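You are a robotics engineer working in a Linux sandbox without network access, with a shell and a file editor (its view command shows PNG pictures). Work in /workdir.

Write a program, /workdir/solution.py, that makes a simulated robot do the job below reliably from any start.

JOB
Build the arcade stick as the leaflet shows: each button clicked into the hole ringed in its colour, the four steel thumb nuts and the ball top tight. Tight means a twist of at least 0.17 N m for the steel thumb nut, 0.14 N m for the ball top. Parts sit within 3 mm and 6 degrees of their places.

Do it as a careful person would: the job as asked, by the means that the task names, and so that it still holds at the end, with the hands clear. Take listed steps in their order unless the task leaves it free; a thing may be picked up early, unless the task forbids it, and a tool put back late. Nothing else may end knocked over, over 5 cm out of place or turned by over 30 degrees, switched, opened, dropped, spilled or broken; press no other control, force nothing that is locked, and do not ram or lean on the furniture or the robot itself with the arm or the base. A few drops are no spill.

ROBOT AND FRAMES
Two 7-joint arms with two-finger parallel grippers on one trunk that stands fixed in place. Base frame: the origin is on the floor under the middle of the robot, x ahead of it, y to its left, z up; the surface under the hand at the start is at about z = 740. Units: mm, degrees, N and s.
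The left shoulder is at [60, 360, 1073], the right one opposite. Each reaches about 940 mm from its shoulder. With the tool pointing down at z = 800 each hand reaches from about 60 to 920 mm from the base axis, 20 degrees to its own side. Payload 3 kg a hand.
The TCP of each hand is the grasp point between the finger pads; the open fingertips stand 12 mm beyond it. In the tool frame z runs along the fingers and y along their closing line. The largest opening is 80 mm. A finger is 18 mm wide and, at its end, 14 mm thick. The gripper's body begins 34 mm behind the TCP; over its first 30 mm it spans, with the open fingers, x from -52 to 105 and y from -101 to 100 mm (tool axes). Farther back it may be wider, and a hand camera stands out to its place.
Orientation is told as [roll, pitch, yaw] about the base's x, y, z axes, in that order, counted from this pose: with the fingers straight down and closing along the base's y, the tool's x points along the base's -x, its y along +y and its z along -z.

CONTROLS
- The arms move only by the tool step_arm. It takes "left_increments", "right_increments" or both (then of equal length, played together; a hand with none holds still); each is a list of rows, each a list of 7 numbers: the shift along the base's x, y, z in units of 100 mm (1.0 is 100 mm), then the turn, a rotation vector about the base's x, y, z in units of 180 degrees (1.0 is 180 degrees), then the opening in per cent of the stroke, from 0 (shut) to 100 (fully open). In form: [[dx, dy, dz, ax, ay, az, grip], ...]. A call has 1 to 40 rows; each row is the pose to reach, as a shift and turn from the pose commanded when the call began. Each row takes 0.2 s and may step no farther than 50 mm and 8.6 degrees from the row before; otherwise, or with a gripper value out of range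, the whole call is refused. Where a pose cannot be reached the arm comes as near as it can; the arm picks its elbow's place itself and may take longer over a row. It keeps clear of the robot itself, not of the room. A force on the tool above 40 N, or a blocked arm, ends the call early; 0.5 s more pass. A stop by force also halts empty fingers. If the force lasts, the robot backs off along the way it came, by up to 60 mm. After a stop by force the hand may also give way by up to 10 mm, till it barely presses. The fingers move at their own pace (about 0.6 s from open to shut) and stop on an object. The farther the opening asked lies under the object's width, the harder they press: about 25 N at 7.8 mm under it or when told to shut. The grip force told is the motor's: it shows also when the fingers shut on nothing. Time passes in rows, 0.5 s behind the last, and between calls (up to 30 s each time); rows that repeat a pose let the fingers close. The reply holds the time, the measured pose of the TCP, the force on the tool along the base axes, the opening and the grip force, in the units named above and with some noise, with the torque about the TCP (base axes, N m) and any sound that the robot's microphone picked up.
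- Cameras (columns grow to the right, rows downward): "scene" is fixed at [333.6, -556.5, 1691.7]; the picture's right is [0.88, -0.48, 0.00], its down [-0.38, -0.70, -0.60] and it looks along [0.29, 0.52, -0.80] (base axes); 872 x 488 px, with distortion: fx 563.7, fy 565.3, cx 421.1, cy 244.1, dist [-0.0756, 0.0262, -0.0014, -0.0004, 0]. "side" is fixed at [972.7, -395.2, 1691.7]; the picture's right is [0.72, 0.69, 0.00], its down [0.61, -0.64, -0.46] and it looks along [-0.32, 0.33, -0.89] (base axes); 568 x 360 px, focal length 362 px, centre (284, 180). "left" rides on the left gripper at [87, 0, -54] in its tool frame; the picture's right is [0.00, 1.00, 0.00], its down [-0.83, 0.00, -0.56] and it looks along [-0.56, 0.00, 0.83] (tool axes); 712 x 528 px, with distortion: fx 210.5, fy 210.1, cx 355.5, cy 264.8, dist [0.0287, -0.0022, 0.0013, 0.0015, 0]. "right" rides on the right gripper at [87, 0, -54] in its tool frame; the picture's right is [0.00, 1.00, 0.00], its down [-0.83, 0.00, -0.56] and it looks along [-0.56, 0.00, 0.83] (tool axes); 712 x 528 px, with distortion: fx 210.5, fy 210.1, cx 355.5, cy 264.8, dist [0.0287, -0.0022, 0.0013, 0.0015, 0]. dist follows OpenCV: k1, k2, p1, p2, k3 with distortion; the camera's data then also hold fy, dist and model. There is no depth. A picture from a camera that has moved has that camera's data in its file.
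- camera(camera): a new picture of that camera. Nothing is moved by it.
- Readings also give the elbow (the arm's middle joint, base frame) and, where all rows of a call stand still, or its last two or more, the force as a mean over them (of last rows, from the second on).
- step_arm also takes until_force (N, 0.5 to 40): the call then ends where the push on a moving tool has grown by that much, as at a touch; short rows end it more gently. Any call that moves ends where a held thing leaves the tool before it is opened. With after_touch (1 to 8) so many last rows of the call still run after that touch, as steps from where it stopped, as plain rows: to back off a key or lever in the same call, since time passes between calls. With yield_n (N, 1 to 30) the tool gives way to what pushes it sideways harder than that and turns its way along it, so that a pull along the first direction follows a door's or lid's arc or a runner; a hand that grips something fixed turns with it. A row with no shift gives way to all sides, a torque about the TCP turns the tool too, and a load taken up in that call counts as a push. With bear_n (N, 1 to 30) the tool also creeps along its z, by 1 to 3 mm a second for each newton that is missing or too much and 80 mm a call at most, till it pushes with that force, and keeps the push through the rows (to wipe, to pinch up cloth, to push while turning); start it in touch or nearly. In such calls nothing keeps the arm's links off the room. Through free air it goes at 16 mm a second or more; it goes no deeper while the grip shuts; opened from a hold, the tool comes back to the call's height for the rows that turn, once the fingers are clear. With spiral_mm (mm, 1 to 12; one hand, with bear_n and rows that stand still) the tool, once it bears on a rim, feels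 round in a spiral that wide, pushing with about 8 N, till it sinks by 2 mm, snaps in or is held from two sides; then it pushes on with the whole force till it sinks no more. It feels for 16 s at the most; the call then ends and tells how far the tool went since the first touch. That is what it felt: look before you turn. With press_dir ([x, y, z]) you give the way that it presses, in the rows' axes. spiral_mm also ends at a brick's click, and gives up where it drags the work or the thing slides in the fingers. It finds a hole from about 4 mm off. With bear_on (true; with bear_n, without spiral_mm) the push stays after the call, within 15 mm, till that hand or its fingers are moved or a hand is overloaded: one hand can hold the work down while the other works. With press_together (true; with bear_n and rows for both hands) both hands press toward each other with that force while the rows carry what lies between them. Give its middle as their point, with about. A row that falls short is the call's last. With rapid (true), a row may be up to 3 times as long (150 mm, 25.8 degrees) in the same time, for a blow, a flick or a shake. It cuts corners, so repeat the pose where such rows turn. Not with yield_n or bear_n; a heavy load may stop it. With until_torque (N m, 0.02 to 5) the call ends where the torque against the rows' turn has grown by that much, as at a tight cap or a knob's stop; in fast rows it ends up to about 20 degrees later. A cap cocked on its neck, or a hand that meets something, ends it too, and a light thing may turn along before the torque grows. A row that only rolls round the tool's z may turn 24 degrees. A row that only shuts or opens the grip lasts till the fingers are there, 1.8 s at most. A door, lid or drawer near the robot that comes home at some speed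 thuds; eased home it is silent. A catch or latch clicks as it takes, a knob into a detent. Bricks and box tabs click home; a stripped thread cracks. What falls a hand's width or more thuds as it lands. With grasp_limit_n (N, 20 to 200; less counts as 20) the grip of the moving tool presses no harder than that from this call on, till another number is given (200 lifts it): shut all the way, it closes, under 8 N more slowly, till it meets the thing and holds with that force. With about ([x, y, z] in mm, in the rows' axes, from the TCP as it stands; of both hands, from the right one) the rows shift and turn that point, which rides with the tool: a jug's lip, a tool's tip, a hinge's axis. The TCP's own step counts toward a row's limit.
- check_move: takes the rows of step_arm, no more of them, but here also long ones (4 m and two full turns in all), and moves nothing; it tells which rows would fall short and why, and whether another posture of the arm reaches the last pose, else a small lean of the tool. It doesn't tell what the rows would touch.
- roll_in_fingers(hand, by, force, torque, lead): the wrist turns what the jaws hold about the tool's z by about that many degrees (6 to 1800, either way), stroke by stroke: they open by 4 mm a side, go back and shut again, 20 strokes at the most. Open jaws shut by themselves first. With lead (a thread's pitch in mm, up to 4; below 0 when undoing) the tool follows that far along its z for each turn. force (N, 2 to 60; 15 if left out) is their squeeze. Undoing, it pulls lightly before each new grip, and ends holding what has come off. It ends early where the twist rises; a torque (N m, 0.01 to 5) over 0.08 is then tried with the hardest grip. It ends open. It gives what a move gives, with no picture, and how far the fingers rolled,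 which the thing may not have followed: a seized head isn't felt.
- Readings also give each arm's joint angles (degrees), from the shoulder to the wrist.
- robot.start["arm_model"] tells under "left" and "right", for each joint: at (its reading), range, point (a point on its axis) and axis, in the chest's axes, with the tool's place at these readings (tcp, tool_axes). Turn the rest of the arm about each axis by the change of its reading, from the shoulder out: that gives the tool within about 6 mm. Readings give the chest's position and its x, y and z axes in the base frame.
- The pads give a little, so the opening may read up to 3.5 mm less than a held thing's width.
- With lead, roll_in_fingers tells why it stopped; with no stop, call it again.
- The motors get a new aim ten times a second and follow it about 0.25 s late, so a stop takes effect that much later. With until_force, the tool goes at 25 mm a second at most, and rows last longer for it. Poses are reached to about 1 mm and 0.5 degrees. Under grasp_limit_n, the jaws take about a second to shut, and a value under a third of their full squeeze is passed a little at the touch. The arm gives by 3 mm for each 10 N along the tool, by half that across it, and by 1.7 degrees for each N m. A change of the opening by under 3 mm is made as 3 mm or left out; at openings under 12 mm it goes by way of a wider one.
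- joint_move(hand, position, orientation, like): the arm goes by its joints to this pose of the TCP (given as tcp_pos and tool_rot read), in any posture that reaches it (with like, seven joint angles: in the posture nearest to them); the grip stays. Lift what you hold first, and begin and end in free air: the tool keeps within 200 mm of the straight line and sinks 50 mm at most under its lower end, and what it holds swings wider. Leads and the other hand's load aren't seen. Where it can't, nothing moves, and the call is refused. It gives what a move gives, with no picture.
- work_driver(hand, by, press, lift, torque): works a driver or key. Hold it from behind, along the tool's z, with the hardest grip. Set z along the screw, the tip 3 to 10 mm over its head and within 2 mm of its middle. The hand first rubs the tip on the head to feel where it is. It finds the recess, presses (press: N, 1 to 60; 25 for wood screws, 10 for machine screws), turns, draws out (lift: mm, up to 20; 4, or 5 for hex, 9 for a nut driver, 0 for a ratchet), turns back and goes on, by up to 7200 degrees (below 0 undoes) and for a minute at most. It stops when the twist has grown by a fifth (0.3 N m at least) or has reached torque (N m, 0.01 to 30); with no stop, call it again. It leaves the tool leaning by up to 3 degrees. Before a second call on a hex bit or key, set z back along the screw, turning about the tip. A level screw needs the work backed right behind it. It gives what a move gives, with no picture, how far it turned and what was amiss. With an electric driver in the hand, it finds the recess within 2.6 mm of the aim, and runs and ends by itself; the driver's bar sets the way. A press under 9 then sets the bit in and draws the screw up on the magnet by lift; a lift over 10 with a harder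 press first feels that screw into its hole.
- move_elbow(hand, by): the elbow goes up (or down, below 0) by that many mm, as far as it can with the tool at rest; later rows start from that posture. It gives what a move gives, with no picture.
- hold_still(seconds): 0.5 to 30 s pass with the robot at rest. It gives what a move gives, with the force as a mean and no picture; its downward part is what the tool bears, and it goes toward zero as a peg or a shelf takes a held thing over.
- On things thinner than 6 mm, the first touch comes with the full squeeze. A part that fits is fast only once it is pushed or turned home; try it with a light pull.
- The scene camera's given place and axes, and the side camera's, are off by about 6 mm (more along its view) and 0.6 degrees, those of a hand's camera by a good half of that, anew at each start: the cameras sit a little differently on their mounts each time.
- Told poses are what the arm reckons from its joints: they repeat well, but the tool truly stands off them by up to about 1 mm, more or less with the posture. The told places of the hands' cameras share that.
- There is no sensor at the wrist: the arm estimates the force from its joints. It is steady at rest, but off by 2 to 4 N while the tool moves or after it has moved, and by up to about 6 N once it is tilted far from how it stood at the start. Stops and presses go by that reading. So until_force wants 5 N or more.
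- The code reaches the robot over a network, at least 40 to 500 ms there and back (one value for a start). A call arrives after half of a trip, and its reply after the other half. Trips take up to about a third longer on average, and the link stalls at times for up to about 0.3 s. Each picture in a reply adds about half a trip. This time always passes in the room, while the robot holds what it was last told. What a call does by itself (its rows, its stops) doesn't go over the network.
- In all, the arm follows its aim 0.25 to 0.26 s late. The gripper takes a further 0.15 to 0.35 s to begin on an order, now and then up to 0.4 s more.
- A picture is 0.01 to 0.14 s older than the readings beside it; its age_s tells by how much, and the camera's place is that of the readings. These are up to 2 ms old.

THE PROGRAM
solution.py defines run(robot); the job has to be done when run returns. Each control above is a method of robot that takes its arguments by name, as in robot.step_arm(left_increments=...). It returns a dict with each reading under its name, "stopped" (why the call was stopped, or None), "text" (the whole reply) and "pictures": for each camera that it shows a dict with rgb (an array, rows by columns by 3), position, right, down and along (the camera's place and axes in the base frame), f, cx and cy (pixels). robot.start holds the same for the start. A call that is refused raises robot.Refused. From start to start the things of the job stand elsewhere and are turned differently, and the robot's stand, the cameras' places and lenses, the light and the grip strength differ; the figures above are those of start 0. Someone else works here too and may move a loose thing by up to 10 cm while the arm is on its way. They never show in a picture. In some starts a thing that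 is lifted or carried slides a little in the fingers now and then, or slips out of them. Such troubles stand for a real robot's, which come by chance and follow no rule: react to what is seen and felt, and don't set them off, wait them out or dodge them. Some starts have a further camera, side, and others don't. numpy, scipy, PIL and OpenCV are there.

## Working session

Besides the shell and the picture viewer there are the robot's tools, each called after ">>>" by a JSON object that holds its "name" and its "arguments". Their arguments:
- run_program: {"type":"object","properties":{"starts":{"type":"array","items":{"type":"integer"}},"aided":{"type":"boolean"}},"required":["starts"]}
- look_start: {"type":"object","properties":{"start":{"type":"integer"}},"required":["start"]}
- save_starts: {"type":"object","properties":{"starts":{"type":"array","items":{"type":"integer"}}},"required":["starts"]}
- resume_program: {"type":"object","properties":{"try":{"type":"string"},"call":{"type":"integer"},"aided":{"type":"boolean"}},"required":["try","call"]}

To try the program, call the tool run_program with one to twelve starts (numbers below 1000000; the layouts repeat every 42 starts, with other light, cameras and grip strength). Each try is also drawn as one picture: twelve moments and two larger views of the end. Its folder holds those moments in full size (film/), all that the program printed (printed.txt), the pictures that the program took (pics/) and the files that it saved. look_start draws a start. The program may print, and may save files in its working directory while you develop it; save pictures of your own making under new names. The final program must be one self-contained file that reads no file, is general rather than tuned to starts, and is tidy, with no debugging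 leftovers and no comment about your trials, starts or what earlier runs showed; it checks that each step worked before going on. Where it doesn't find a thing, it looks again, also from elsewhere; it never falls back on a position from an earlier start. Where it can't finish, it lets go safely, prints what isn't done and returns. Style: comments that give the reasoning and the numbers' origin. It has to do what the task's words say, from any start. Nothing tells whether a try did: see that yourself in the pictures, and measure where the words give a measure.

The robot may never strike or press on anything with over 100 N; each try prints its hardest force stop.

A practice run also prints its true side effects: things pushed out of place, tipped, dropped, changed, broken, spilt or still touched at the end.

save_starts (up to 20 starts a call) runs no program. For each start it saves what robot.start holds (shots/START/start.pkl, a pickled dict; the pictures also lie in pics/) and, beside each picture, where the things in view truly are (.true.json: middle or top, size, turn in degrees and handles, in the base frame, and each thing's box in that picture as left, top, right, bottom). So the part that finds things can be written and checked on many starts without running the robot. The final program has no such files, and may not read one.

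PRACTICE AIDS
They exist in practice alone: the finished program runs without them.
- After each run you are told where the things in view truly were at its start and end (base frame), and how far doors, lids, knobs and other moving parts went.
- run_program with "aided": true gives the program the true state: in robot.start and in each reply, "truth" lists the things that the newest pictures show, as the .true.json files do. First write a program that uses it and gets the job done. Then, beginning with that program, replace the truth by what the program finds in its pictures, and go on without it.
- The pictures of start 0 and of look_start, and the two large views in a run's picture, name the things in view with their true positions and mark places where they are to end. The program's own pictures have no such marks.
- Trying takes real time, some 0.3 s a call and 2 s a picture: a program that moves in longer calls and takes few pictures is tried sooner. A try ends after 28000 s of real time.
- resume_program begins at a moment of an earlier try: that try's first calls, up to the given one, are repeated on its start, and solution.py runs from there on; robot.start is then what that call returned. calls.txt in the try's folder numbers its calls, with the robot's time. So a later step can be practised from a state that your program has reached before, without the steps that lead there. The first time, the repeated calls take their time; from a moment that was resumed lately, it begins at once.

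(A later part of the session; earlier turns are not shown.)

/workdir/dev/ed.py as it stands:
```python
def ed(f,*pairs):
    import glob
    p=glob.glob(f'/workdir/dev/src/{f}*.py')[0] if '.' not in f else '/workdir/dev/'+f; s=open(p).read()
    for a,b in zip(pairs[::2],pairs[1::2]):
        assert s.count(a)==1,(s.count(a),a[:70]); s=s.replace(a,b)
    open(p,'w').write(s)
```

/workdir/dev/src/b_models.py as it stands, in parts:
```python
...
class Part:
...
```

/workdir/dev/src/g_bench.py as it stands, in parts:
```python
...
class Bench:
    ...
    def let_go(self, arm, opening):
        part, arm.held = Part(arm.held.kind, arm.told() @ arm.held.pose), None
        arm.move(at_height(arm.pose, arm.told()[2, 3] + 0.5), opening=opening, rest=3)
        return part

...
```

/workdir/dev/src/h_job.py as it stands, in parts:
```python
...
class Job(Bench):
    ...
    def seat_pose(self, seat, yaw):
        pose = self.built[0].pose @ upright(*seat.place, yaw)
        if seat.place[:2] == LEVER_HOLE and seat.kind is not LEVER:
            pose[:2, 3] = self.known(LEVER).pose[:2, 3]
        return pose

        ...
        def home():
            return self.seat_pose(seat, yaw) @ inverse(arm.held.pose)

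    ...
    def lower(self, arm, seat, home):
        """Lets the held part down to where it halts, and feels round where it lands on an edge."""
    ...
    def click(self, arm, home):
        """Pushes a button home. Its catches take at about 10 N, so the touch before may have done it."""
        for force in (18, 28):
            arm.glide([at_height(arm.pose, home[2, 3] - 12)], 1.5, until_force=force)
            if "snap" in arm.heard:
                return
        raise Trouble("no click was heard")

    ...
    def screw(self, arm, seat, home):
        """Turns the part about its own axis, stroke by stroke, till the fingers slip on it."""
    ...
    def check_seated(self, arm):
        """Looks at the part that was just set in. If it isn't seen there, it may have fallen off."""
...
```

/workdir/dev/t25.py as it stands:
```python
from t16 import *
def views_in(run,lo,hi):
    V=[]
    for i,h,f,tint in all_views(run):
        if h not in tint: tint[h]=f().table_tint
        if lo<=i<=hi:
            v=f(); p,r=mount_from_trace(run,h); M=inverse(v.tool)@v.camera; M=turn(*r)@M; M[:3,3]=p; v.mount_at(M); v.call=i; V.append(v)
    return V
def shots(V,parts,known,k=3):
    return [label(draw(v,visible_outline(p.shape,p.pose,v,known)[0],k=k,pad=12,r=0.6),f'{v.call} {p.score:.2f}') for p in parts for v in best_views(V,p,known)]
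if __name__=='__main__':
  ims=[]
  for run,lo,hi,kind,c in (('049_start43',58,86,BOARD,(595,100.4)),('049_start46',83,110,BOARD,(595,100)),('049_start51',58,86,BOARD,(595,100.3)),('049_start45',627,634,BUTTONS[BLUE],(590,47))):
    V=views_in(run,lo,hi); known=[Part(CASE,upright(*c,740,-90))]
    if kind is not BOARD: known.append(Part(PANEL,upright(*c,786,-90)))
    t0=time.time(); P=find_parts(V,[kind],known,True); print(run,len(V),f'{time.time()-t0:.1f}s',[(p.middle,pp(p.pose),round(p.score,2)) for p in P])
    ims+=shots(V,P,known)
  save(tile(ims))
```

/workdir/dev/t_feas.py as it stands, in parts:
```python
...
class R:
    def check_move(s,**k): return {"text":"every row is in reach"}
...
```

```bash
cd /workdir/dev; cat src/g_bench.py
```

```text
# ---------------------------------------------------------------- handling things on the bench

TRAVEL_Z = TABLE_Z + 150    # a carried lever clears the studs, and a carried sleeve the lever
SMALL_PARTS = 35            # none of them stands higher, wherever it has been moved
PARKING_Z = TABLE_Z + 340   # level with the shoulders, where a hand can swing round freely
PEER_Z = TABLE_Z + 110      # the empty fingertips clear the lever's tip by 11 mm
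STILL_THERE, CONFIRMED = 0.24, 0.33     # the likeness that a known part has to keep, and that a new finding has to reach

# Where the hands look from, counted from the case: the small parts lie to its right. Each begins
# over bare table, which gives its camera the tint that all colours are judged against.
LOOKS = {"right": [(-220, -100), (-220, -370), (0, -370), (170, -330), (130, -110), (0, -20)],
         "left": [(-220, 130), (20, 290), (130, 130), (20, 20)]}
SWEEPS = [(-20, -60, 150, 90), (-70, 40, 150, 170), (0, 0, 170, 0)]     # later looks: shift, height and yaw


class Bench:
    """What stands where, and how to see, fetch and put down things without touching others."""

    def __init__(self, robot):
        self.robot = robot
        self.arms = [Arm(robot, "right"), Arm(robot, "left")]
        self.built = []         # the case, and the parts that are in it
        self.fixtures = []      # leaflet, tray and the panel's rest
        self.loose = []
        self.shunned = []       # tool poses at which a grasp has failed
        self.ghosts = []        # findings that a closer look or the fingers have belied
        self.upset = False      # whether anything may have fallen
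        self.bare = None        # the map of bare table
        self.turning_x = math.inf       # up to here a hand may turn freely before the leaflet
        self.at_work = None
        self.sweeps = itertools.cycle(SWEEPS)

    # ------------------------------------------------------------ getting about

    def park(self, arm):
        self.route(arm, upright(330, 560 * arm.side, PARKING_Z) @ DOWN, None if arm.held else 80)
        if arm.is_wound_up():
            arm.unwind()

    def hand_over_to(self, arm):
        """One arm works at a time; the other waits far out on its own side."""
        if self.at_work not in (None, arm):
            self.park(self.at_work)
        self.at_work = arm

    def travel(self, arm, pose, opening=None):
        self.hand_over_to(arm)
        for _ in range(2):
            if arm.is_wound_up():
                self.park(arm)
            self.route(arm, pose, opening)
            if not arm.is_wound_up():
                return

    def detour(self, arm, start, goal):
        """Stops before the case that keep a load from being over it, where it could fall in, for longer than need be."""
        case, (first, last) = self.built[0].pose, (arm.aim_for(end) for end in (start, goal))
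        ends = carry(inverse(case), [first[:3], last[:3]])
        lane = [np.array([x, -110, ends[0, 2]]) for x in (-170, np.clip(ends[1, 0], -170, 170), 170)]

        def cost(stops):
            points = np.concatenate([np.linspace(*leg, 30) for leg in itertools.pairwise([ends[0], *stops, ends[1]])])
            return np.linalg.norm(np.diff(points, axis=0), axis=1) @ (1 + 4 * np.all(np.abs(points[1:, :2]) < (150, 88), axis=1))

        stops = min((stops for count in range(3) for stops in itertools.permutations(lane, count)), key=cost)
        gone = np.cumsum(np.linalg.norm(np.diff([ends[0], *stops, ends[1]], axis=0), axis=1))
        return [tool_pose([*carry(case, stop), *(first + (last - first) * far / gone[-1])[3:]]) for stop, far in zip(stops, gone)]

    def way(self, arm, start, goal, laden=False):
        """Up, back from the leaflet and from the end of the reach, across with the hand about upright, out and down."""
        ends = [at_height(end, max(end[2, 3], TRAVEL_Z)) for end in (start, goal)]
        inner = [straightened(end) if is_steep(end) else end for end in ends]
        reach = REACH - (14 if max(tilt_of(end @ DOWN) for end in inner) < 3 else 110)
        inner = [arm.drawn_in(shift(min(0, self.turning_x - end[0, 3]), 0, 0) @ end, reach) for end in inner]
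        inner[1:1] = [arm.drawn_in(stop, reach) for stop in self.detour(arm, *inner)] if laden else []
        return [arm.drawn_in(ends[0], REACH), *inner, arm.drawn_in(ends[1], REACH), goal]

    def free_height(self, arm, tool, obstacles):
        """How high the TCP has to be to travel here. A load is kept low, so that it can't fall far."""
        if arm.held is None:
            return TRAVEL_Z
        load = carry(tool @ arm.held.pose, arm.held.shape.cloud)
        low, high = load.min(0), load.max(0)
        under = np.all((obstacles > low - 15)[:, :2] & (obstacles < high + 15)[:, :2], axis=1)
        z = tool[2, 3] - low[2] + obstacles[under, 2].max(initial=TABLE_Z + SMALL_PARTS) + 10
        while z < TRAVEL_Z and room(at_height(tool, z), arm.held_width + 2, obstacles) < 8:
            z += 8
        return min(z, TRAVEL_Z)

    def route(self, arm, pose, opening):
        obstacles = skyline(self.others(None)) if arm.held else None
        climb = min(25, self.free_height(arm, arm.pose, obstacles) - arm.aim[2])
        if climb > 1:       # gently out from between things, with the fingers as they are
            arm.move(raised(arm.pose, climb), pace=8)
        arm.lift_elbow()
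        way = self.way(arm, arm.pose, pose, arm.held is not None)
        if arm.held and max(arm.aim[2], pose[2, 3]) < PARKING_Z - 50:
            tools = [at_height(arm.pose, TRAVEL_Z)]
            tools += map(tool_pose, arm.rows_to(way[:-1], 24, arm.aim_for(tools[0])))
            heights = maximum_filter1d([self.free_height(arm, tool, obstacles) for tool in tools], 3)
            way = [*map(at_height, tools, heights), pose]
        arm.move(*way, opening=opening, pace=25 if arm.held else 40, rest=1)

    def peer(self, arm, tool, z, opening=None):
        """A picture from as nearly over a tool's pose as there is room: the camera rides 87 mm before the TCP."""
        obstacles, way = skyline(self.fixtures), unit(tool[:2, 0])
        for back in (87, 65, 45, 0):
            pose = at_height(shift(*-back * way, 0) @ tool, z)
            if arm.held:
                pose = at_height(pose, max(z, self.free_height(arm, pose, skyline(self.others(None)))))
            if back == 0 or (arm.overreach(pose) < 0 and room(pose, 80, obstacles) > 8):
                self.travel(arm, arm.drawn_in(pose, REACH), opening)
                return arm.look()

    # ------------------------------------------------------------ finding things

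    def look_from(self, arm, x, y, height, yaw, opening=79):
        pose = arm.drawn_in(upright(max(x, 370), y, TABLE_Z + height, yaw) @ DOWN, REACH - 14)
        twist = arm.twist(pose)
        pose = pose @ turn(0, 0, twist - np.clip(twist, -135, 135))
        while pose[2, 3] < PEER_Z and room(pose, opening, skyline(self.others(None))) < 10:
            pose = raised(pose, 8)
        self.travel(arm, pose, opening)
        return arm.look()

    def find_case(self):
        views = []
        for y in (-80, 120, -280):
            views += [self.look_from(self.arms[0], x, y, 190, 0) for x in (420, 580)]
            found = find_parts(views, [CASE])
            if found:
                return found[0]
        raise Trouble("no case is to be seen")

    def survey(self):
        """The first look round: finds the case, trues up both cameras on it and maps the bench."""
        for arm in self.arms:
            self.park(arm)
        case, views = self.find_case(), []
        x, y = case.pose[:2, 3]
        for arm in self.arms:
            openings = itertools.cycle((12, 46, 79))    # the pads tell most when seen at several openings
            level = [self.look_from(arm, x + dx, y + dy, 180, 0, next(openings)) for dx, dy in LOOKS[arm.name]]
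            turned = [self.look_from(arm, x + dx, y + dy * arm.side, 140, yaw * arm.side, next(openings))
                      for dx, dy, yaw in ((-30, 40, 50), (-30, 40, -80), (70, 90, -165))]   # the last is over the tray
            arm.mount = calibrate(turned + level, case.pose)
            views += turned + level
        self.built = [examine(CASE, case.pose, views)]
        plan = Plan(views)
        leaflet = find_leaflet(plan, self.built[0])
        if leaflet is None:
            raise Trouble("the leaflet is not to be seen, so the room behind the case is unknown")
        self.fixtures, self.bare = [leaflet], plan.share((TABLE,), [0]) > 0.5
        self.turning_x = carry(leaflet.pose, [-150, 0, 0])[0] - 45
        self.take_stock(views)
        if self.missing():
            self.search()

    def take_stock(self, views):
        """Forgets the loose parts that these views show to be gone, and adds those that they show."""
        for part in list(self.loose):
            screens, near = self.screens(part), [view for view in views if gap(view.camera, part.pose) < 180]
            if best_views(near, part, screens) and examine(part.kind, part.pose, near, 3, screens).likeness < STILL_THERE:
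                self.loose.remove(part)
        kinds = self.missing() + [TRAY] * (not self.known(TRAY))
        fallen, plan = [kind for kind in kinds if self.upset and kind not in FLOORS], Plan(views)
        for part in find_parts(views, [kind for kind in kinds if kind not in fallen], self.others(None)):
            (self.fixtures if part.kind is TRAY else self.loose).append(part)
        for kind in fallen:
            self.verify(find_fallen(kind, plan, self.others(None), self.ghosts))

    def verify(self, findings):
        """Some pose of a part fits the panel's print or a shadow by chance, but not from other sides too.
        So the five likeliest spots are looked at anew, and the findings there are judged by that alone."""
        for _ in range(5):
            if not findings or findings[0].kind not in self.missing():
                return
            first = findings[0]
            alike = [part for part in findings if np.linalg.norm((part.middle - first.middle)[:2]) < 0.7 * first.kind.size[0]]
            findings = [part for part in findings if part not in alike]
            floor, size = floor_under(self.others(None), *first.middle[:2]), np.ptp(first.shape.cloud, axis=0).max()
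            views = self.look_round(*first.middle[:2], floor - TABLE_Z + size + 40, (10, -100))
            seen = max((examine(part.kind, part.pose, views, 3, self.screens(part)) for part in alike[:8]), key=lambda part: part.likeness)
            (self.loose if seen.likeness > CONFIRMED else self.ghosts).append(seen)

    def missing(self):
        return [kind for kind in KINDS if kind is not TRAY and kind.count > sum(part.kind is kind for part in self.others(None))]

    def look_round(self, x, y, height, yaws):
        arm = next(arm for arm in [self.at_work, *self.arms] if y * arm.side > -200)
        return [self.look_from(arm, min(x, self.turning_x), y, height, yaw * arm.side) for yaw in yaws]

    def seek(self, x, y):
        """Looks from three sides at a place where something may have fallen, and farther if it isn't there.
        What isn't found might be knocked over later, so the work waits for that."""
        self.upset = True
        self.take_stock(self.look_round(x, y, 140, (60, -45, -150)))
        for _ in range(2):
            if self.missing():
                self.search()

    def search(self):
        """Looks over the whole bench anew, from other places and sides each time."""
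        (x, y), (dx, dy, height, yaw) = self.built[0].pose[:2, 3], next(self.sweeps)
        self.take_stock([self.look_from(arm, x + u + dx, y + v - dy * arm.side, height, -yaw * arm.side)
                         for arm in self.arms for u, v in LOOKS[arm.name]])

    def stock(self, kind):
        """The loose parts of a kind. While there is none it searches."""
        for searches in itertools.count():
            parts = [part for part in self.loose if part.kind is kind]
            if parts:
                return parts
            if searches == len(SWEEPS):
                raise Impasse(f"no loose {kind.name} is to be seen")
            self.search()
            self.upset = True

    def others(self, part):
        return [other for other in self.built + self.fixtures + self.loose if other is not part]

    def screens(self, part):
        """The things near a part that may hide some of it."""
        return [other for other in self.others(part) if other.kind not in (TRAY, LEAFLET, PANEL_REST)
                and gap(other.pose, part.pose) < 70 + (other.kind.size[0] + part.kind.size[0]) / 2]

    def follow(self, part, views, reach):
        """Brings a loose part's pose up to date from close pictures. Gives whether it is about where it was."""
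        seen = examine(part.kind, part.pose, views, reach, self.screens(part))
        if seen.likeness < STILL_THERE:
            self.loose.remove(part)
            self.ghosts.append(part)
            self.loose += find_parts(views, [part.kind], self.others(None))
            if part.kind in self.missing():
                self.seek(*part.middle[:2])
            return False
        moved, part.pose = carry(inverse(part.pose) @ seen.pose, part.shape.cloud) - part.shape.cloud, seen.pose
        return np.linalg.norm(moved, axis=1).max() < 6

    # ------------------------------------------------------------ picking up and putting down

    def best_grasp(self, parts, targets=None, ignored=()):
        """The cheapest grasp that gets one of these parts to one of the targets, or with none to a free spot."""
        errands = []
        for part in parts:
            others = [other for other in self.others(part) if other not in ignored]
            # Lying flat, the washer is taken with the fingertips pressed 1 mm onto its floor, which is no obstacle then.
            sunk = floor_under(others, *part.middle[:2]) + 1.4 - part.pose[2, 3]
            if part.kind is WASHER and 0 < sunk < 5:
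                part.pose = raised(part.pose, sunk)
            planner = Planner(self.arms, part, others, self.shunned, self.way_out(part))
            found = (planner.errands(planner.grips(), targets) if targets
                     else planner.errands(planner.pinches(), self.free_places(part)))
            errands += [(grasp, planner) for grasp in found]
        errands.sort(key=lambda pair: pair[0].cost + 0.3 * (pair[0].arm is not self.at_work))
        for count, grasp in enumerate(grasp for grasp, planner in errands if planner.has_way(grasp)):
            arm, end = grasp.arm, raised(grasp.target @ grasp.hold, 4)
            self.hand_over_to(arm)
            if count == 2 or arm.is_wound_up():     # the posture that the arm is in may be what hinders it
                self.park(arm)
            if arm.can_follow(self.way(arm, arm.pose, grasp.tool) + self.way(arm, grasp.tool, end, True)):
                return grasp
        return None

    def free_places(self, part):
        """The roomiest piece of bare table before the case, where both arms reach, at twelve yaws."""
        obstacles, (x, y) = skyline(self.others(part))[::3, :2], self.built[0].pose[:2, 3]
        spots = grid(x + span(-230, -150, 20), span(-200, 200, 20))
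        margin = cv2.distanceTransform(self.bare.astype(np.uint8), cv2.DIST_L2, 3) * CELL
        cells = np.round((spots - [MAP_X[0], MAP_Y[0]]) / CELL).astype(int)
        free = np.minimum(margin[tuple(cells.T)] + 30, [np.linalg.norm(obstacles - spot, axis=1).min() for spot in spots])
        spot = spots[np.argmax(np.minimum(free, 120) - 0.1 * np.abs(spots[:, 1]))]
        return [upright(*spot, TABLE_Z, yaw) for yaw in range(0, 360, 30)]

    def known(self, kind):
        return next((part for part in self.others(None) if part.kind is kind), None)

    def peg(self):
        """The top of the washer's peg. The washer on it shows its place better than the tray does."""
        tray, washer = self.known(TRAY), self.known(WASHER)
        if washer and washer.pose[2, 3] > TABLE_Z + 12:
            return washer.pose[:3, 3] + 6 * UP
        return carry(tray.pose, WASHER_PEG) if tray else np.zeros(3)

    def way_out(self, part):
        """The level shift that draws the board clear of the washer, which a straight lift might fling off."""
        if part.kind is not BOARD:
            return np.eye(4)
        cloud, way = (carry(part.pose, part.shape.cloud) - self.peg())[:, :2], unit((part.pose[:3, 3] - self.peg())[:2])
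        return next(shift(*far * way, 0) for far in itertools.count(0, 6) if np.linalg.norm(cloud + far * way, axis=1).min() > 21)

    def is_wedged(self, part):
        """Whether the peg stands in the board's outline, or so near that the washer is jammed under the connector."""
        x, y, z = carry(inverse(part.pose), self.peg())
        return part.kind is BOARD and abs(x) < 42 and -29 < y < 20 and 3 < z < 11

    def next_grasp(self, kind, targets):
        """A grasp that mounts a part; else one that sets it aside, or first what is in its way."""
        parts = self.stock(kind)
        # One that has toppled or lies on the case comes first: it might roll off, or be in the way.
        parts = [part for part in parts if tilt_of(part.pose) > 10 or self.built[0].covers(part.middle)] or parts
        grasp = self.best_grasp(parts, targets)
        for part in parts:
            grasp = grasp or self.best_grasp([part])
        if grasp is None:
            wish = self.best_grasp(parts[:1], ignored=self.loose)
            if wish:
                grasp = self.best_grasp([min((other for other in self.loose if other is not wish.part),
                                             key=lambda other: room(wish.tool, wish.opening, skyline([other])))])
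        if grasp is None:
            self.loose = [part for part in self.loose if part not in parts]     # it may have been seen wrongly
            raise Trouble(f"there is no way to grasp the {kind.name}")
        return grasp

    def fetch(self, kind, targets):
        """Takes up a part so that it can be set in at one of the targets. Gives the grasp."""
        for _ in range(8):
            grasp = self.next_grasp(kind, targets)
            if self.pick(grasp):
                if grasp.mounts:
                    return grasp
                self.put_down(grasp.arm, grasp.target @ grasp.hold, grasp.opening)
        raise Trouble(f"the {kind.name} can't be got into a good grip")

    def pick(self, grasp):
        """Gives False, with the hand empty, where the part isn't as the grasp was planned for."""
        arm, part, planned = grasp.arm, grasp.part, grasp.tool
        views = [self.peer(arm, straightened(planned) if is_steep(planned) else planned, PEER_Z, grasp.opening)]
        if not self.follow(part, views, 8):
            return False
        # The second picture, from just over the part, crosses the first and so fixes its height too.
        standoff = shift(0, 0, -grasp.standoff)
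        over = shift(*grasp.tool[:3, 3] - planned[:3, 3]) @ planned @ standoff
        arm.move(arm.drawn_in(at_height(over, max(PEER_Z, over[2, 3])), REACH), over, pace=20, rest=2)
        views.append(arm.look())
        if not self.follow(part, views, 2):
            return False
        if self.is_wedged(part):
            raise Impasse("the board is jammed with the washer on its peg, and must not be forced")
        # A pinch keeps the slant that was checked for room; a grip has to match the part's.
        tool = grasp.tool if grasp.mounts else shift(*grasp.tool[:3, 3] - planned[:3, 3]) @ planned
        width = self.clasp(grasp, tool)
        self.loose.remove(part)
        view = arm.look()
        arm.held, arm.held_width = Part(part.kind, inverse(view.tool) @ part.pose), width
        if grasp.mounts:
            arm.held.pose[1, 3] = inverse(grasp.hold)[1, 3]     # the fingers have drawn it to their middle
            self.fit_held(arm, view, (1, 0.4, 0.1, 0.1, 0.1, 2 if part.kind.size[1] else 0), 6 if part.kind is PANEL else 3)
        if gap(self.way_out(part), np.eye(4)) > 0:
            arm.move(raised(self.way_out(part) @ arm.pose, 1), pace=3)
        return True

    def clasp(self, grasp, tool):
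        """Goes the last stretch along the fingers and shuts them. Gives their width."""
        arm, name = grasp.arm, grasp.part.kind.name
        self.shunned.append(tool)
        arm.settle(tool @ shift(0, 0, -grasp.standoff))
        if arm.touch(tool, pace=2) > 3:
            raise Trouble(f"the fingers met something on their way down to the {name}")
        width = arm.grip(0)
        if width < 1:
            self.loose.remove(grasp.part)
            self.ghosts.append(grasp.part)
        if abs(width - grasp.width) > (2 if grasp.mounts else 3.5):
            raise Trouble(f"the fingers read {width:.1f} mm on the {name}")
        self.shunned.pop()
        return width

    def fit_held(self, arm, view, spread, reach=3):
        held = arm.held
        held.pose, held.score = fit(held.shape, held.pose, [view.from_tool()], spread, reach)

    def let_go(self, arm, opening):
        part, arm.held = Part(arm.held.kind, arm.told() @ arm.held.pose), None
        arm.move(at_height(arm.pose, arm.told()[2, 3] + 0.5), opening=opening, rest=3)
        return part

    def put_down(self, arm, tool, opening, foot=TABLE_Z):
        self.travel(arm, raised(tool, 45))
        arm.move(raised(tool, 16), pace=8)
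        arm.touch(raised(tool, -8))
        part = self.let_go(arm, opening)
        if tilt_of(part.pose) < 15:
            self.loose.append(Part(part.kind, upright(*part.pose[:2, 3], foot, yaw_of(part.pose))))
        elif part.kind is BALL:
            self.loose.append(part)
        else:
            self.seek(*part.middle[:2])

    def back_out(self, arm):
        """Rises over everything before it goes anywhere: what it holds may be on the shaft. Where that is caught, it lets go."""
        for _ in range(2):
            if arm.held is None:
                arm.grip(min(80, max(arm.opening, float(arm.read("grip_width")) + 8)))
            if arm.rise(TRAVEL_Z):
                return
            arm.held = None
        raise Impasse(f"the {arm.name} hand is caught")

    def unload(self, arm):
        """Empties the hand without harm: the panel goes back on its rest, anything else to a free spot."""
        self.back_out(arm)
        rest = self.known(PANEL_REST)
        if arm.held is None:
            return
        if arm.held.kind is PANEL and rest:
            self.put_down(arm, rest.pose @ inverse(arm.held.pose), arm.held_width + 10, rest.pose[2, 3])
        else:
            hold, opening = inverse(arm.held.pose), round(arm.held_width + 10)
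            lie, _ = best_lie(arm.held.shape, hold, opening)
            tools = [place @ lie @ hold for place in self.free_places(arm.held)]
            self.put_down(arm, min(tools, key=lambda tool: abs(arm.twist(tool))), opening)
```

```bash
cd /workdir/dev; cat src/h_job.py
```

```text
# ---------------------------------------------------------------- the job

PANEL_Z = RIM_Z + PANEL_TOP
LEVER_Z = 6.0
TIP_Z = LEVER_Z + SHAFT_TOP
HOVER = 20.0        # from this high a held part doesn't hide its place from the camera
STROKE = 13 * 23    # degrees, in rows of 23: what the wrist can turn with some range to spare

# Where to try next when a part lands on an edge: the middle, then two rings round it.
FEELING = [(0.0, 0.0)] + [(radius * math.cos(angle), radius * math.sin(angle)) for radius, count in ((0.8, 6), (1.6, 10))
                          for angle in np.arange(count) * 2 * math.pi / count]


@dataclasses.dataclass(eq=False)
class Seat:
    """A part's place, in the case's frame."""
    kind: Kind
    place: tuple
    entry: float            # height over the seat at which the part may first touch something
    halt: float = 0.0       # height at which lowering ends: on a thread or on catches, or to let the part fall
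    yaws: tuple = ANY_YAW   # the turns that are as good
    twist: float = 0.0      # what it is screwed down with
    squeeze: float = 200.0  # the grip's limit for that, at which the fingers slip before the thread suffers


class Job(Bench):
    def __init__(self, robot):
        super().__init__(robot)
        self.rings = {}
        self.doubts = []        # what was done, but could not be checked

    def locate(self, view, arm):
        """Fits the case, or the panel once that covers it, and moves all that is built with it."""
        base = next((part for part in self.built if part.kind is PANEL), self.built[0])
        screens = [part for part in self.built if part.kind not in (CASE, PANEL)]
        if arm.held:
            screens.append(Part(arm.held.kind, view.tool @ arm.held.pose))
        pose = slide(base.shape, base.pose, [view], 6, screens)
        pose, found = fit(base.shape, pose, [view], (2, 2, 1, 0, 0, 1), 4, screens)
        if found < 0.5:
            raise Trouble(f"the {base.kind.name} is not where it was")
        moved = upright(*pose[:3, 3], yaw_of(pose)) @ inverse(base.pose)
        for part in self.built:
            part.pose = moved @ part.pose

    def seat_pose(self, seat, yaw):
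        pose = self.built[0].pose @ upright(*seat.place, yaw)
        if seat.place[:2] == LEVER_HOLE and seat.kind is not LEVER:
            pose[:2, 3] = self.known(LEVER).pose[:2, 3]
        return pose

    def locate_shaft(self, view, arm):
        """The lever has some play in the case, so its shaft is sighted by itself."""
        lever = self.known(LEVER)
        screens = [part for part in self.built if part.kind not in (CASE, LEVER)]
        screens.append(Part(arm.held.kind, view.tool @ arm.held.pose))
        lever.pose, _ = fit(lever.shape, lever.pose, [view], (1.5, 1.5, 0, 0, 0, 0), 3, screens)

    def mount(self, seat):
        """Fetches a part, sets it in at its seat and checks that it is there."""
        fall = seat.halt if seat.kind is WASHER else 0
        grasp = self.fetch(seat.kind, [raised(self.seat_pose(seat, yaw), fall) for yaw in seat.yaws])
        arm, yaw = grasp.arm, yaw_of(inverse(self.built[0].pose) @ grasp.target)
        if seat.kind is PANEL and not self.known(PANEL_REST):
            self.fixtures.append(Part(PANEL_REST, grasp.part.pose))
        if seat.twist:      # begin with the wrist wound back as far as it goes
            yaw += YAW_PLAY - 2 - arm.twist(grasp.target @ grasp.hold)

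        def home():
            return self.seat_pose(seat, yaw) @ inverse(arm.held.pose)

        on_shaft = seat.kind in (SLEEVE, WASHER, BALL)
        if seat.kind is not PANEL:      # the panel hides the case, which was located just before
            view = self.peer(arm, home(), PEER_Z - 15)
            self.check_held(arm, view)
            self.locate(view, arm)
            if on_shaft:
                self.locate_shaft(view, arm)
        self.travel(arm, raised(home(), seat.entry + HOVER))
        view = arm.look()
        self.check_held(arm, view)
        if on_shaft:
            self.locate_shaft(view, arm)
        arm.heard = ""
        if seat.twist:
            self.screw(arm, seat, home())
        else:
            self.lower(arm, seat, home())
            if seat.kind.name.endswith("button"):
                self.click(arm, home())
            self.let_go(arm, grasp.opening)
        self.built.append(Part(seat.kind, self.seat_pose(seat, yaw)))
        self.check_seated(arm)

    def check_held(self, arm, view):
        """Measures how far the held part has slid down; a thin plate may also tip between the pads."""
        held, flat = arm.held, arm.held.kind in (PANEL, BOARD, WASHER)
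        spread, reach = ((0.3, 0.2, 2, 2, 2, 0.5), 6) if flat else ((0.05, 0.05, 1, 0, 0, 0), 2.5)
        tries = [fit(held.shape, shift(*-slid * view.tool[2, :3]) @ held.pose, [view.from_tool()], spread, reach)
                 for slid in np.arange(0, 9, 1.5)]
        pose, score = max(tries, key=lambda pair: pair[1] - 0.03 * np.linalg.norm((pair[0] - held.pose)[:3, 3]))
        if score < (0.35 if flat else 0.2):     # a small glossy part mirrors what is round it
            raise Trouble(f"the {held.kind.name} has shifted in the fingers")
        held.pose, held.score = pose, score

    def lower(self, arm, seat, home):
        """Lets the held part down to where it halts, and feels round where it lands on an edge."""
        height, enough = seat.entry + 2, seat.halt + min(5, (seat.entry - seat.halt) / 2)
        end = seat.halt - (0 if seat.kind is WASHER else 4)
        for x, y in FEELING:
            tool = home @ shift(x, y, 0)
            arm.move(at_height(arm.pose, home[2, 3] + height + 2), pace=8)
            arm.settle(raised(tool, height + 2))
            height = end + arm.touch(raised(tool, end), pace=1 if height - end < 16 else 2)
            if height < enough:
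                return
        raise Trouble(f"the {seat.kind.name} does not go in")

    def click(self, arm, home):
        """Pushes a button home. Its catches take at about 10 N, so the touch before may have done it."""
        for force in (18, 28):
            arm.glide([at_height(arm.pose, home[2, 3] - 12)], 1.5, until_force=force)
            if "snap" in arm.heard:
                return
        raise Trouble("no click was heard")

    def start_thread(self, arm, seat, home, far):
        """Sets the held part on its thread under a light push, which is 2.5 mm of the arm's give, and rubs
        it to and fro. The chamfers draw it in from 1.5 mm off; friction eats about as much of a rub."""
        pushed = raised(home, seat.halt - 2.5)
        rubs = [pushed @ shift(*carry(turn(0, 0, angle), [0, far, 0])) for angle in (0, 180, 300, 120, 240, 60)]
        if arm.glide([pushed, *rubs, pushed], 1, rest=2):       # the jolt as it takes may stop the arm
            arm.glide([at_height(arm.pose, pushed[2, 3])], 1)

    def screw(self, arm, seat, home):
        """Turns the part about its own axis, stroke by stroke, till the fingers slip on it."""
        hold, wide = inverse(arm.held.pose), arm.held_width + 10
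        strokes = math.ceil((seat.halt / PITCH + 0.5) * 360 / STROKE)

        def swing(end, stroke, opening, pause=None):
            """Rolls to an angle of the stroke, and follows the thread but for its last millimetre, which keeps
            the fingertips off the panel. First it may stand for 3 rows with another opening."""
            begin, depth = (first - arm.aim)[[5, 2]]
            way = np.linspace((begin, depth), (end, min(stroke * STROKE / 360 * PITCH, seat.halt - 1)),
                              math.ceil(abs(end - begin) / 23.01) + 1)
            aims = [arm.aim_for(raised(start @ turn(0, 0, -angle), -down) @ hold) for angle, down in way]
            arm.play(([(aims[0], pause)] * 3 if pause else [(aims[0], opening)]) + [(aim, opening) for aim in aims[1:]])

        def take_anew(stroke):
            swing(0, stroke, wide, wide)
            if abs(arm.grip(0, grasp_limit_n=seat.squeeze) - arm.held_width) > 2.5:
                raise Trouble(f"the {seat.kind.name} has come off its thread")

        arm.move(raised(home, seat.entry + 4), pace=8)
        arm.settle(raised(home, seat.entry + 1.5))
        for far in (1, 3.8, 5.5):
            self.start_thread(arm, seat, home, far)
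            start, first = arm.told() @ arm.held.pose, arm.aim_for(arm.told())
            swing(STROKE, 1, 0)
            if first[2] - arm.told()[2, 3] > 0.15:      # only its thread draws it down; else it would fall when let go
                break
            swing(0, 0, 0)
        else:
            raise Trouble(f"the {seat.kind.name} does not take its thread")
        arm.held = None
        take_anew(1)
        for stroke in range(2, strokes + 1):
            swing(STROKE, stroke, 0)
            take_anew(stroke)
        for _ in range(3):
            # Fingers that shut while they turn bite harder than sliding ones: a weak grip needs that.
            if seat.kind is NUT and arm.read("finger_force") < 33:
                for blow in range(9):
                    swing((blow % 3 + 1) * STROKE / 3, strokes, 0, wide - 4)
                    if blow % 3 == 2:
                        take_anew(strokes)
            if arm.feels_twist(seat.twist):
                return
            take_anew(strokes)
            swing(STROKE, strokes, 0)
            take_anew(strokes)
        self.doubts.append(f"a {seat.kind.name} is screwed down, but its twist could not be felt")
        arm.grip(wide)

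    def shows_seated(self, view, part):
        """Whether a part's edges are seen within 3 mm and 6 degrees of its place."""
        screens = [other for other in self.built if other is not part]
        pose, found = fit(part.shape, part.pose, [view], (2, 2, 0.3, 0, 0, 3 if part.kind.size[1] else 0), 5, screens)
        return found > 0.3 and gap(pose, part.pose) < 3 and abs(yaw_of(inverse(part.pose) @ pose)) < 6

    def check_seated(self, arm):
        """Looks at the part that was just set in. If it isn't seen there, it may have fallen off."""
        part, tool = self.built[-1], arm.pose
        for height in (10, 35):
            view = self.peer(arm, tool, PEER_Z + height)
            self.locate(view, arm)
            if self.shows_seated(view, part):
                return
        self.built.remove(part)
        self.seek(*part.pose[:2, 3])
        if part.kind not in self.missing():
            raise Trouble(f"the {part.kind.name} has not stayed in its place")
        self.built.append(part)
        self.doubts.append(f"a {part.kind.name} was felt to go in, but is not clearly seen in its place")

    def read_rings(self):
        """Which colour rings which big hole; the kit has two buttons of each."""
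        arm, panel = self.at_work, self.known(PANEL)
        view = self.look_from(arm, *carry(panel.pose, [40, 0, 0])[:2] + [60, 0], 130, 0)
        self.locate(view, arm)
        seen = [view.colours_at(carry(panel.pose, circle(x, y, PANEL_TOP, 16.5)[0])) for x, y in BIG_HOLES]
        colours = 2 * list(BUTTONS)
        _, picks = linear_sum_assignment([[-np.mean(ring == colour) for colour in colours] for ring in seen])
        self.rings = {hole: BUTTONS[colours[pick]] for hole, pick in zip(BIG_HOLES, picks)}

    def stand_ball(self):
        """A ball that has rolled may have its hole anywhere. It is turned between picking and putting down till it
        stands on its flat. While no hole is seen that is somewhere underneath, and any quarter turn brings it out."""
        sighted = False
        for _ in range(8):
            ball = self.stock(BALL)[0]
            if sighted and tilt_of(ball.pose) < 1:
                return
            ball.pose = ball.pose if sighted else rolled(ball, 0, 90)
            grasp = self.best_grasp([ball])
            if grasp is None:
                break
            if not self.pick(grasp):
                sighted = False
                continue
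            self.put_down(grasp.arm, grasp.target @ grasp.hold, grasp.opening)
            ball, arm = self.loose[-1], grasp.arm
            views = [self.look_from(arm, *ball.middle[:2], 62, yaw * arm.side, 46) for yaw in (45, -45, -135, -225)]
            sighted &= self.follow(ball, views, 20)     # off its flat it may roll on
            ball = self.stock(BALL)[0]
            pose = find_hole(ball, views)
            if pose is not None:
                ball.pose, sighted = pose, True
        raise Trouble("it can't be stood on its flat")

    def recover(self):
        """Empties the hand, and finds again what has fallen or was moved."""
        place = self.at_work.told()[:2, 3]
        self.unload(self.at_work)
        self.seek(*place)

    def insist(self, seat):
        """Mounts a part; after a trouble it tidies up and tries again."""
        for attempt in range(6):
            try:
                if attempt:
                    self.recover()
                    if seat.kind is BALL:
                        self.stand_ball()
                return self.mount(seat)
            except Impasse:
                raise
            except (Trouble, ValueError) as trouble:    # a fit to next to no edges has no solution
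                print(f"{seat.kind.name}: {trouble}")
        raise Trouble(f"the {seat.kind.name} could not be set in")

    def build(self):
        self.survey()
        self.insist(Seat(BOARD, (45, -5, 14), 6, yaws=(0,)))
        self.insist(Seat(LEVER, (*LEVER_HOLE, LEVER_Z), 10, yaws=(0, 90, 180, 270)))
        self.insist(Seat(PANEL, (0, 0, RIM_Z), STUD_TOP - RIM_Z, yaws=(0,)))
        self.read_rings()
        for stud in STUDS:
            self.insist(Seat(NUT, (*stud, PANEL_Z), STUD_TOP - PANEL_Z, 6.1, twist=0.18))
        for hole in BIG_HOLES + SMALL_HOLES:
            self.insist(Seat(self.rings.get(hole, SMALL_BUTTON), (*hole, PANEL_Z - 22.6), 22, 2))
        self.insist(Seat(SLEEVE, (*LEVER_HOLE, 43.6), TIP_Z - 43.6))
        self.insist(Seat(WASHER, (*LEVER_HOLE, PANEL_Z), TIP_Z - PANEL_Z, 4))
        self.insist(Seat(BALL, (*LEVER_HOLE, TIP_Z - 8), 8, 6.5, twist=0.16, squeeze=25))

    def withdraw(self):
        """Ends with empty hands, out of the way."""
        for step in (self.unload, self.park) if self.at_work else ():
            try:
                step(self.at_work)
            except Trouble as trouble:
                print(f"While withdrawing: {trouble}")
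                if isinstance(trouble, Impasse):
                    return

    def undone(self):
        counts = {kind: kind.count - sum(part.kind is kind for part in self.built) for kind in KINDS if kind not in (CASE, TRAY)}
        return [f"{count} x {kind.name}" for kind, count in counts.items() if count]


def run(robot):
    job = Job(robot)
    try:
        job.build()
    except Exception as trouble:    # whatever it was, the hand still has to let go
        print(f"Stopped: {trouble}.")
    job.withdraw()
    for doubt in job.doubts:
        print(f"Not sure: {doubt}.")
    print(f"Not done, still to be set in: {', '.join(job.undone())}." if job.undone() else "The arcade stick is built.")
```

```bash
cd /workdir/dev; ls /workdir/runs | tail -8; cat t47.py; cat tr.sh; cat st.py; cat rp.py | head -60; cat t67.py; ls states | tail
```

```text
081_start117
081_start118
081_start119
081_start120
082_start1022
082_start1023
082_start1024
082_start1025
from t41 import *
run=sys.argv[1]; V=views_in(run,int(sys.argv[2]),int(sys.argv[3]))
save((255*(tile([label(cv2.resize(v.rgb[100:528,156:556][::-1,::-1],None,fx=0.93,fy=0.93),v.call) for v in V],1500)/255.)**0.7).astype(np.uint8))
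#!/bin/bash
grep -v " touch \| locate\|check_held\|lift_elbow\|take_stock" /workdir/runs/$1/trace.txt | awk -v a=$2 -v b=$3 '$1>=a && $1<=b' | cut -c1-${4:-150}
from t25 import *
ALL={k.name:k for k in KINDS+[LEAFLET,PANEL_REST]}
class Fake:
    Refused=RuntimeError
    def __init__(s,start): s.start=start
def state(name):
    d=pickle.load(open(f'/workdir/dev/states/{name}.pkl','rb')); j=Job(Fake(d['start']))
    for k in ('built','fixtures','loose'): setattr(j,k,[Part(ALL[n],p,s) for n,p,s in d[k]])
    j.bare,j.turning_x=d['bare'],d['turning_x']
    for a in j.arms: a.can_follow=lambda p:True
    j.hand_over_to=j.park=lambda a:None
    return j
"""replays a run offline with the current source up to a call; leaves the job in JOB"""
import sys,os,glob,subprocess
def replay(run,upto,extra='x31.py',hook=None):
    s=''.join(open(f).read() for f in sorted(glob.glob('/workdir/dev/'+os.environ.get('SRC','src')+'/*.py')))
    s+=open('/workdir/dev/debug.py').read().replace("exec(open('/workdir/dev/traces.py').read())",open('/workdir/dev/traces.py').read())+'\nRESUME=(None,0)\n'
    if extra: s+=open('/workdir/dev/'+extra).read()
    os.chdir('/workdir/runs/'+run); G={'__name__':'sol'}; import types; m=types.ModuleType('sol'); sys.modules['sol']=m; G=m.__dict__; exec(compile(s,'sol','exec'),G); os.chdir('/workdir/dev')
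    init=G['Job'].__init__
    def keep(j,r): init(j,r); G['JOB']=j
    G['Job'].__init__=keep
    if hook: hook(G)
    G['run'](None,'/workdir/runs/'+run,upto); return G
def dump(G,name):
    import pickle; j=G['JOB']
    pickle.dump(dict(built=[(p.kind.name,p.pose,p.score) for p in j.built],fixtures=[(p.kind.name,p.pose,p.score) for p in j.fixtures],loose=[(p.kind.name,p.pose,p.score) for p in j.loose],bare=j.bare,turning_x=j.turning_x,start=G['TAPE'].start),open(f'/workdir/dev/states/{name}.pkl','wb'))
if __name__=='__main__':
    os.makedirs('/workdir/dev/states',exist_ok=True)
    G=replay(sys.argv[1],int(sys.argv[2]),None if len(sys.argv)>3 else 'x31.py'); print(G['TRACE'][-1][:200]); dump(G,f'{sys.argv[1]}_{sys.argv[2]}')
from st import *
j=state('081_start114_413'); K=NUT; known=j.others(None)
sets=[(414,436),(440,464),(465,490)]
V0=views_in('081_start114',272,281)
true=max((examine(K,upright(364,62,751,yaw)@turn(90,0,0)@shift(0,0,-7),V0,4) for yaw in range(0,360,20)),key=lambda p:p.score)
PAL=np.array([[200,200,170],[255,0,0],[255,255,0],[0,0,255],[0,0,0],[200,220,255],[180,120,40],[255,0,255]],np.uint8)
ims=[]
for a,b in sets:
    V=views_in('081_start114',a,b); plan=Plan(V)
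    tiles=[t for t in likely_tiles(K,plan,known)]
    s=examine(K,true.pose,V,4); B=best_views(V,true)
    i,k=int((true.middle[0]-MAP_X[0])/CELL),int((true.middle[1]-MAP_Y[0])/CELL)
    sh=[filling(*(cv2.blur(plan.share(c,[h]),(4,4)) for c in (K.colours,K.colours[:1])))[i-8:i+8,k-8:k+8].max().round(2) for h in (8,12,16,20)]
    print(len(tiles),sum(t[2]>750 for t in tiles),[t for t in tiles if abs(t[0]-362)<25 and abs(t[1]-62)<25],f'{s.score:.2f} e{s.edges:.2f}',[(v.call,int(np.linalg.norm(v.eye-true.middle))) for v in B],sh)
    for v in V:
        if v.sees(true.middle[None]).all() and np.linalg.norm(v.eye-true.middle)<400:
            pts=visible_outline(true.shape,true.pose,v)[0]; ims.append(label(draw(v,pts,k=4,pad=10,r=0.4),f'{v.call}'))
            w=copy.copy(v); w.rgb=PAL[v.colours]; ims.append(draw(w,pts,k=4,pad=10,r=0.4))
save(tile(ims))
074_start3002_70.pkl
074_start4004_254.pkl
081_start114_413.pkl
081_start115_533.pkl
```

```bash
cd /workdir/dev; ./tr.sh 082_start1025 825 856 190; python3 t47.py 082_start1025 835 850; cat t41.py | head -40
```

```text
825 2056s follow (606.6,-100.9,740.1) y-0.0 t0.0 0.97 e0.98 True
827 2059s follow (606.6,-100.8,739.6) y0.0 t0.0 0.79 e0.84 True
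832 2066s fit_held [ 0.21 -0.02 37.21] [  0.2   -0.31 -90.08] 0.57 w23.0 f36.5
832 2066s pick ok
841 2082s lower ok
842 2084s click ok
from t25 import *
def crop(v,c,r=40,k=3):
    x,y=v.project(np.array([c],float))[0].astype(int)
    im=cv2.copyMakeBorder(v.rgb,r,r,r,r,cv2.BORDER_CONSTANT)[y:y+2*r,x:x+2*r]
    return label(cv2.resize(im,None,fx=k,fy=k,interpolation=cv2.INTER_CUBIC),f'{v.call}')
if __name__=='__main__':
    ims=[]
    for lo,hi,c in ((310,321,(366,-117,757)),(340,351,(360,-115,757)),(370,382,(362,-112,757))):
        ims+=[crop(v,c,45,3) for v in views_in('059_start4002',lo,hi)]
    save(tile(ims,1100))
```

View /workdir/pics/m.png

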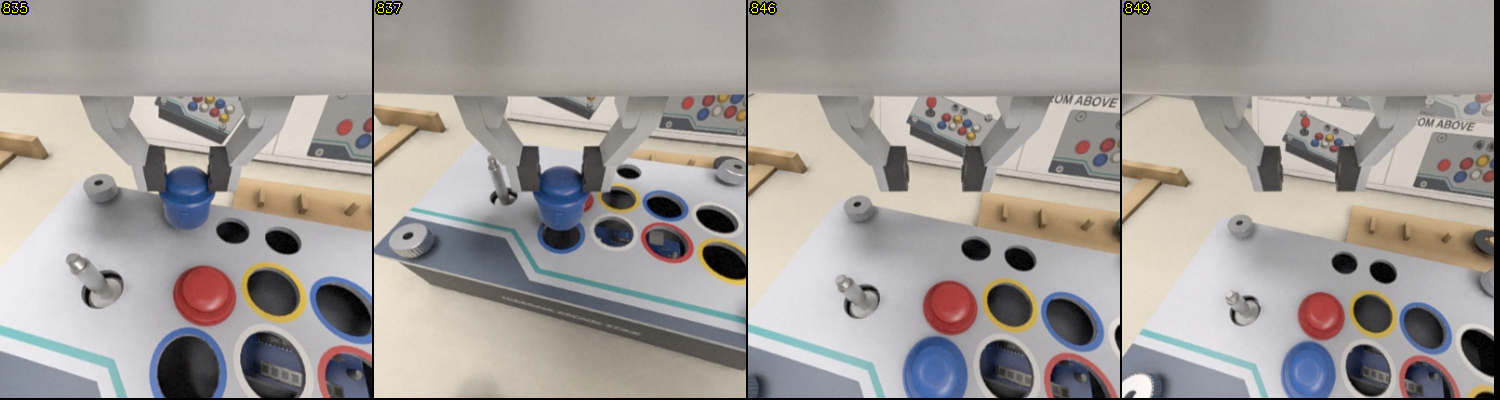

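```bash
cd /workdir/dev; cat > /tmp/e.py <<'EOF'
from ed import ed
ed('e', '''        return "every row is in reach" in self.robot.check_move(**steps)["text"]
''','''        try:
            return "every row is in reach" in self.robot.check_move(**steps)["text"]
        except self.robot.Refused:      # more turning than it will check
            return False
''')
ed('h','''        arm.heard = ""
        if seat.twist:
            self.screw(arm, seat, home())
        else:
            self.lower(arm, seat, home())
            if seat.kind.name.endswith("button"):
                self.click(arm, home())
            self.let_go(arm, grasp.opening)
        self.built.append(Part(seat.kind, self.seat_pose(seat, yaw)))
        self.check_seated(arm)
''','''        arm.heard, clicks = "", seat.kind.name.endswith("button")
        if seat.twist:
            self.screw(arm, seat, home())
        else:
            self.lower(arm, seat, home())
            if clicks:
                self.click(arm, home())
            self.let_go(arm, grasp.opening)
        self.built.append(Part(seat.kind, self.seat_pose(seat, yaw)))
        if not clicks:      # a click is the better proof: a flange hardly stands out from a ring of its own colour
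            self.check_seated(arm)
''')
EOF
PYTHONPATH=. python3 /tmp/e.py; cat ed.py; grep -n "TRUE\|verify\|seek\|find_fallen\|trouble\|Trouble" /workdir/runs/082_start1023/trace.txt | cut -c1-260 | head -60
```

```text
def ed(f,*pairs):
    import glob
    p=glob.glob(f'/workdir/dev/src/{f}*.py')[0] if '.' not in f else '/workdir/dev/'+f; s=open(p).read()
    for a,b in zip(pairs[::2],pairs[1::2]):
        assert s.count(a)==1,(s.count(a),a[:70]); s=s.replace(a,b)
    open(p,'w').write(s)
30:102 225s verify lever first [749. 117. 760.]t0 s0.66 L0.67 NO YES [749. 116. 760.]t0 s0.58 L0.60
67:178 374s verify thumb nut first [437. -75. 748.]t0 s0.78 L0.80 NO YES [437. -75. 748.]t0 s0.34 L0.52
70:178 374s BELIEF thumb nut [ 619. -288.  748.]/t0/0.75 [ 678. -276.  748.]/t0/0.66 [ 660. -413.  747.]/t0/0.45 [437. -75. 748.]/t0/0.34 TRUE 437,-75,746/t0 678,-276,746/t0 619,-287,746/t0 660,-413,746/t0
95:272 633s verify thumb nut first [483. -94. 748.]t0 s0.76 L0.78 NO YES [483. -94. 748.]t0 s0.34 L0.52
98:272 633s BELIEF thumb nut [ 619. -288.  748.]/t0/0.75 [ 678. -276.  748.]/t0/0.66 [483. -94. 748.]/t0/0.34 TRUE 528,113,796/t0 678,-276,746/t0 619,-287,746/t0 484,-94,746/t0
127:368 906s verify white button first [ 805. -209.  758.]t0 s0.49 L0.59 NO YES [ 805. -209.  758.]t0 s0.51 L0.59
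128:374 938s verify thumb nut first [ 651. -295.  745.]t8 s0.70 L0.72 NO YES [ 650. -297.  746.]t53 s0.44 L0.45
131:374 938s BELIEF thumb nut [483. -94. 748.]/t0/0.34 [ 650. -297.  746.]/t53/0.44 TRUE 528,112,796/t0 651,-294,746/t180 662,111,796/t0 484,-94,746/t0
149:442 1118s verify thumb nut first [362. 138. 746.]t0 s0.71 L0.72 NO [363. 139. 746.]t174 s0.01 L0.07 [568.  77. 793.]t141 s0.20 L0.23 [559.  89. 797.]t95 s0.14 L0.18 [558.  -6. 802.]t68 s0.18 L0.25 [528.  -9. 801.]t69 s0.13 L0.16 YES
154:472 1195s verify thumb nut first [368. 139. 750.]t90 s0.53 L0.55 NO YES [363. 139. 745.]t0 s0.31 L0.46
167:501 1277s verify thumb nut first [483. -96. 748.]t0 s0.74 L0.76 NO YES [483. -96. 748.]t0 s0.38 L0.55
170:501 1277s BELIEF thumb nut [363. 139. 745.]/t0/0.31 [483. -96. 748.]/t0/0.38 TRUE 528,112,796/t0 363,139,746/t180 662,111,796/t0 483,-95,746/t0
204:606 1566s verify thumb nut first [363. 139. 746.]t0 s0.76 L0.77 NO YES [363. 140. 746.]t0 s0.27 L0.40
207:606 1566s BELIEF thumb nut [363. 140. 746.]/t0/0.27 TRUE 528,112,796/t0 363,139,746/t180 662,111,796/t0 526,-112,796/t0
211:652 1683s verify thumb nut first [363. 138. 747.]t60 s0.62 L0.62 NO [364. 140. 749.]t82 s0.02 L0.08 [550.  98. 804.]t58 s0.10 L0.17 [525.  25. 798.]t154 s0.04 L0.10 [557. -12. 804.]t96 s0.17 L0.24 [564.  84. 797.]t0 s0.08 L0.14 YES
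215:705 1813s verify thumb nut first [364. 135. 749.]t105 s0.56 L0.59 NO [360. 139. 749.]t72 s0.23 L0.32 [580. -26. 791.]t101 s0.24 L0.32 [595.  -2. 788.]t96 s0.16 L0.23 [595. -36. 794.]t70 s0.16 L0.22 [569. -15. 792.]t105 s0.09 L0.21 YES
222:762 1953s verify thumb nut first [ 612. -481.  755.]t62 s0.47 L0.58 NO [ 613. -484.  759.]t65 s0.04 L0.06 [ 566. -476.  755.]t79 s0.00 L0.00 [545.  26. 799.]t81 s0.08 L0.15 [ 810. -229.  757.]t90 s0.02 L0.08 [582.  -1. 794.]t101 s0.24 L0.31 YES
230:792 2027s verify thumb nut first [367. 139. 749.]t100 s0.35 L0.46 NO YES [363. 141. 746.]t91 s0.29 L0.41
244:828 2116s verify thumb nut first [367. 143. 752.]t87 s0.85 L0.85 NO YES [367. 144. 752.]t91 s0.25 L0.41
258:864 2215s verify thumb nut first [369. 142. 748.]t66 s0.57 L0.57 NO YES [368. 141. 748.]t4 s0.32 L0.50
263:886 2279s verify thumb nut first [368. 143. 753.]t79 s0.50 L0.50 NO YES [368. 142. 748.]t60 s0.23 L0.34
302:1000 2560s verify red button first [ 551. -259.  757.]t87 s0.63 L0.64 NO YES [ 552. -259.  757.]t83 s0.60 L0.61
305:1000 2560s BELIEF thumb nut  TRUE 529,112,796/t0 659,-115,796/t0 663,109,796/t0 525,-112,796/t0
315:1034 2648s verify red button first [357. 153. 758.]t0 s0.66 L0.68 NO YES [357. 153. 758.]t0 s0.66 L0.68
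341:1091 2753s verify blue button first [ 698. -419.  758.]t0 s0.73 L0.75 NO YES [ 698. -419.  758.]t0 s0.74 L0.77
344:1091 2753s BELIEF blue button [ 652. -207.  758.]/t0/0.72 [ 698. -419.  758.]/t0/0.74 TRUE 698,-419,755/t0 653,-207,755/t0
384:1182 2921s verify white button first [533.  20. 808.]t0 s0.51 L0.61 NO YES [533.  20. 808.]t0 s0.38 L0.48
387:1182 2921s BELIEF white button [ 805. -209.  758.]/t0/0.51 [533.  20. 808.]/t0/0.38 TRUE 806,-209,755/t0 534,20,805/t0
414:1260 3060s verify blue button first [ 446. -173.  758.]t0 s0.71 L0.74 NO YES [ 446. -173.  758.]t0 s0.71 L0.74
417:1260 3060s BELIEF blue button [ 446. -173.  758.]/t0/0.71 TRUE 564,17,784/t0 446,-173,755/t0
455:1346 3219s verify white button first [ 716. -207.  757.]t91 s0.57 L0.57 NO YES [ 717. -206.  758.]t81 s0.52 L0.52
458:1346 3219s BELIEF white button [ 717. -206.  758.]/t81/0.52 TRUE 715,-207,756/t84 575,-21,784/t0
517:1471 3467s verify black button first [434. -48. 756.]t139 s0.53 L0.57 NO YES [434. -47. 756.]t134 s0.61 L0.64
520:1471 3467s BELIEF black button [434. -47. 756.]/t134/0.61 TRUE 
543:1520 3578s verify black button first [368. 100. 754.]t88 s0.56 L0.59 NO YES [368. 100. 754.]t91 s0.53 L0.56
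578:1598 3752s verify sleeve first [685. -54. 758.]t179 s0.65 L0.73 NO YES [685. -53. 758.]t0 s0.54 L0.60
581:1598 3752s BELIEF sleeve [685. -53. 758.]/t0/0.54 TRUE 686,-54,757/t0
605:1651 3860s verify washer first [ 756. -136.  758.]t1 s0.66 L0.76 NO YES [ 755. -135.  757.]t1 s0.63 L0.71
608:1651 3860s BELIEF washer [ 755. -135.  757.]/t1/0.63 TRUE 756,-135,757/t0
635:1718 3982s verify ball top first [ 529. -238.  757.]t0 s0.84 L0.85 NO YES [ 528. -237.  758.]t0 s0.89 L0.90
638:1718 3982s BELIEF ball top [ 528. -237.  758.]/t0/0.89 TRUE 
```

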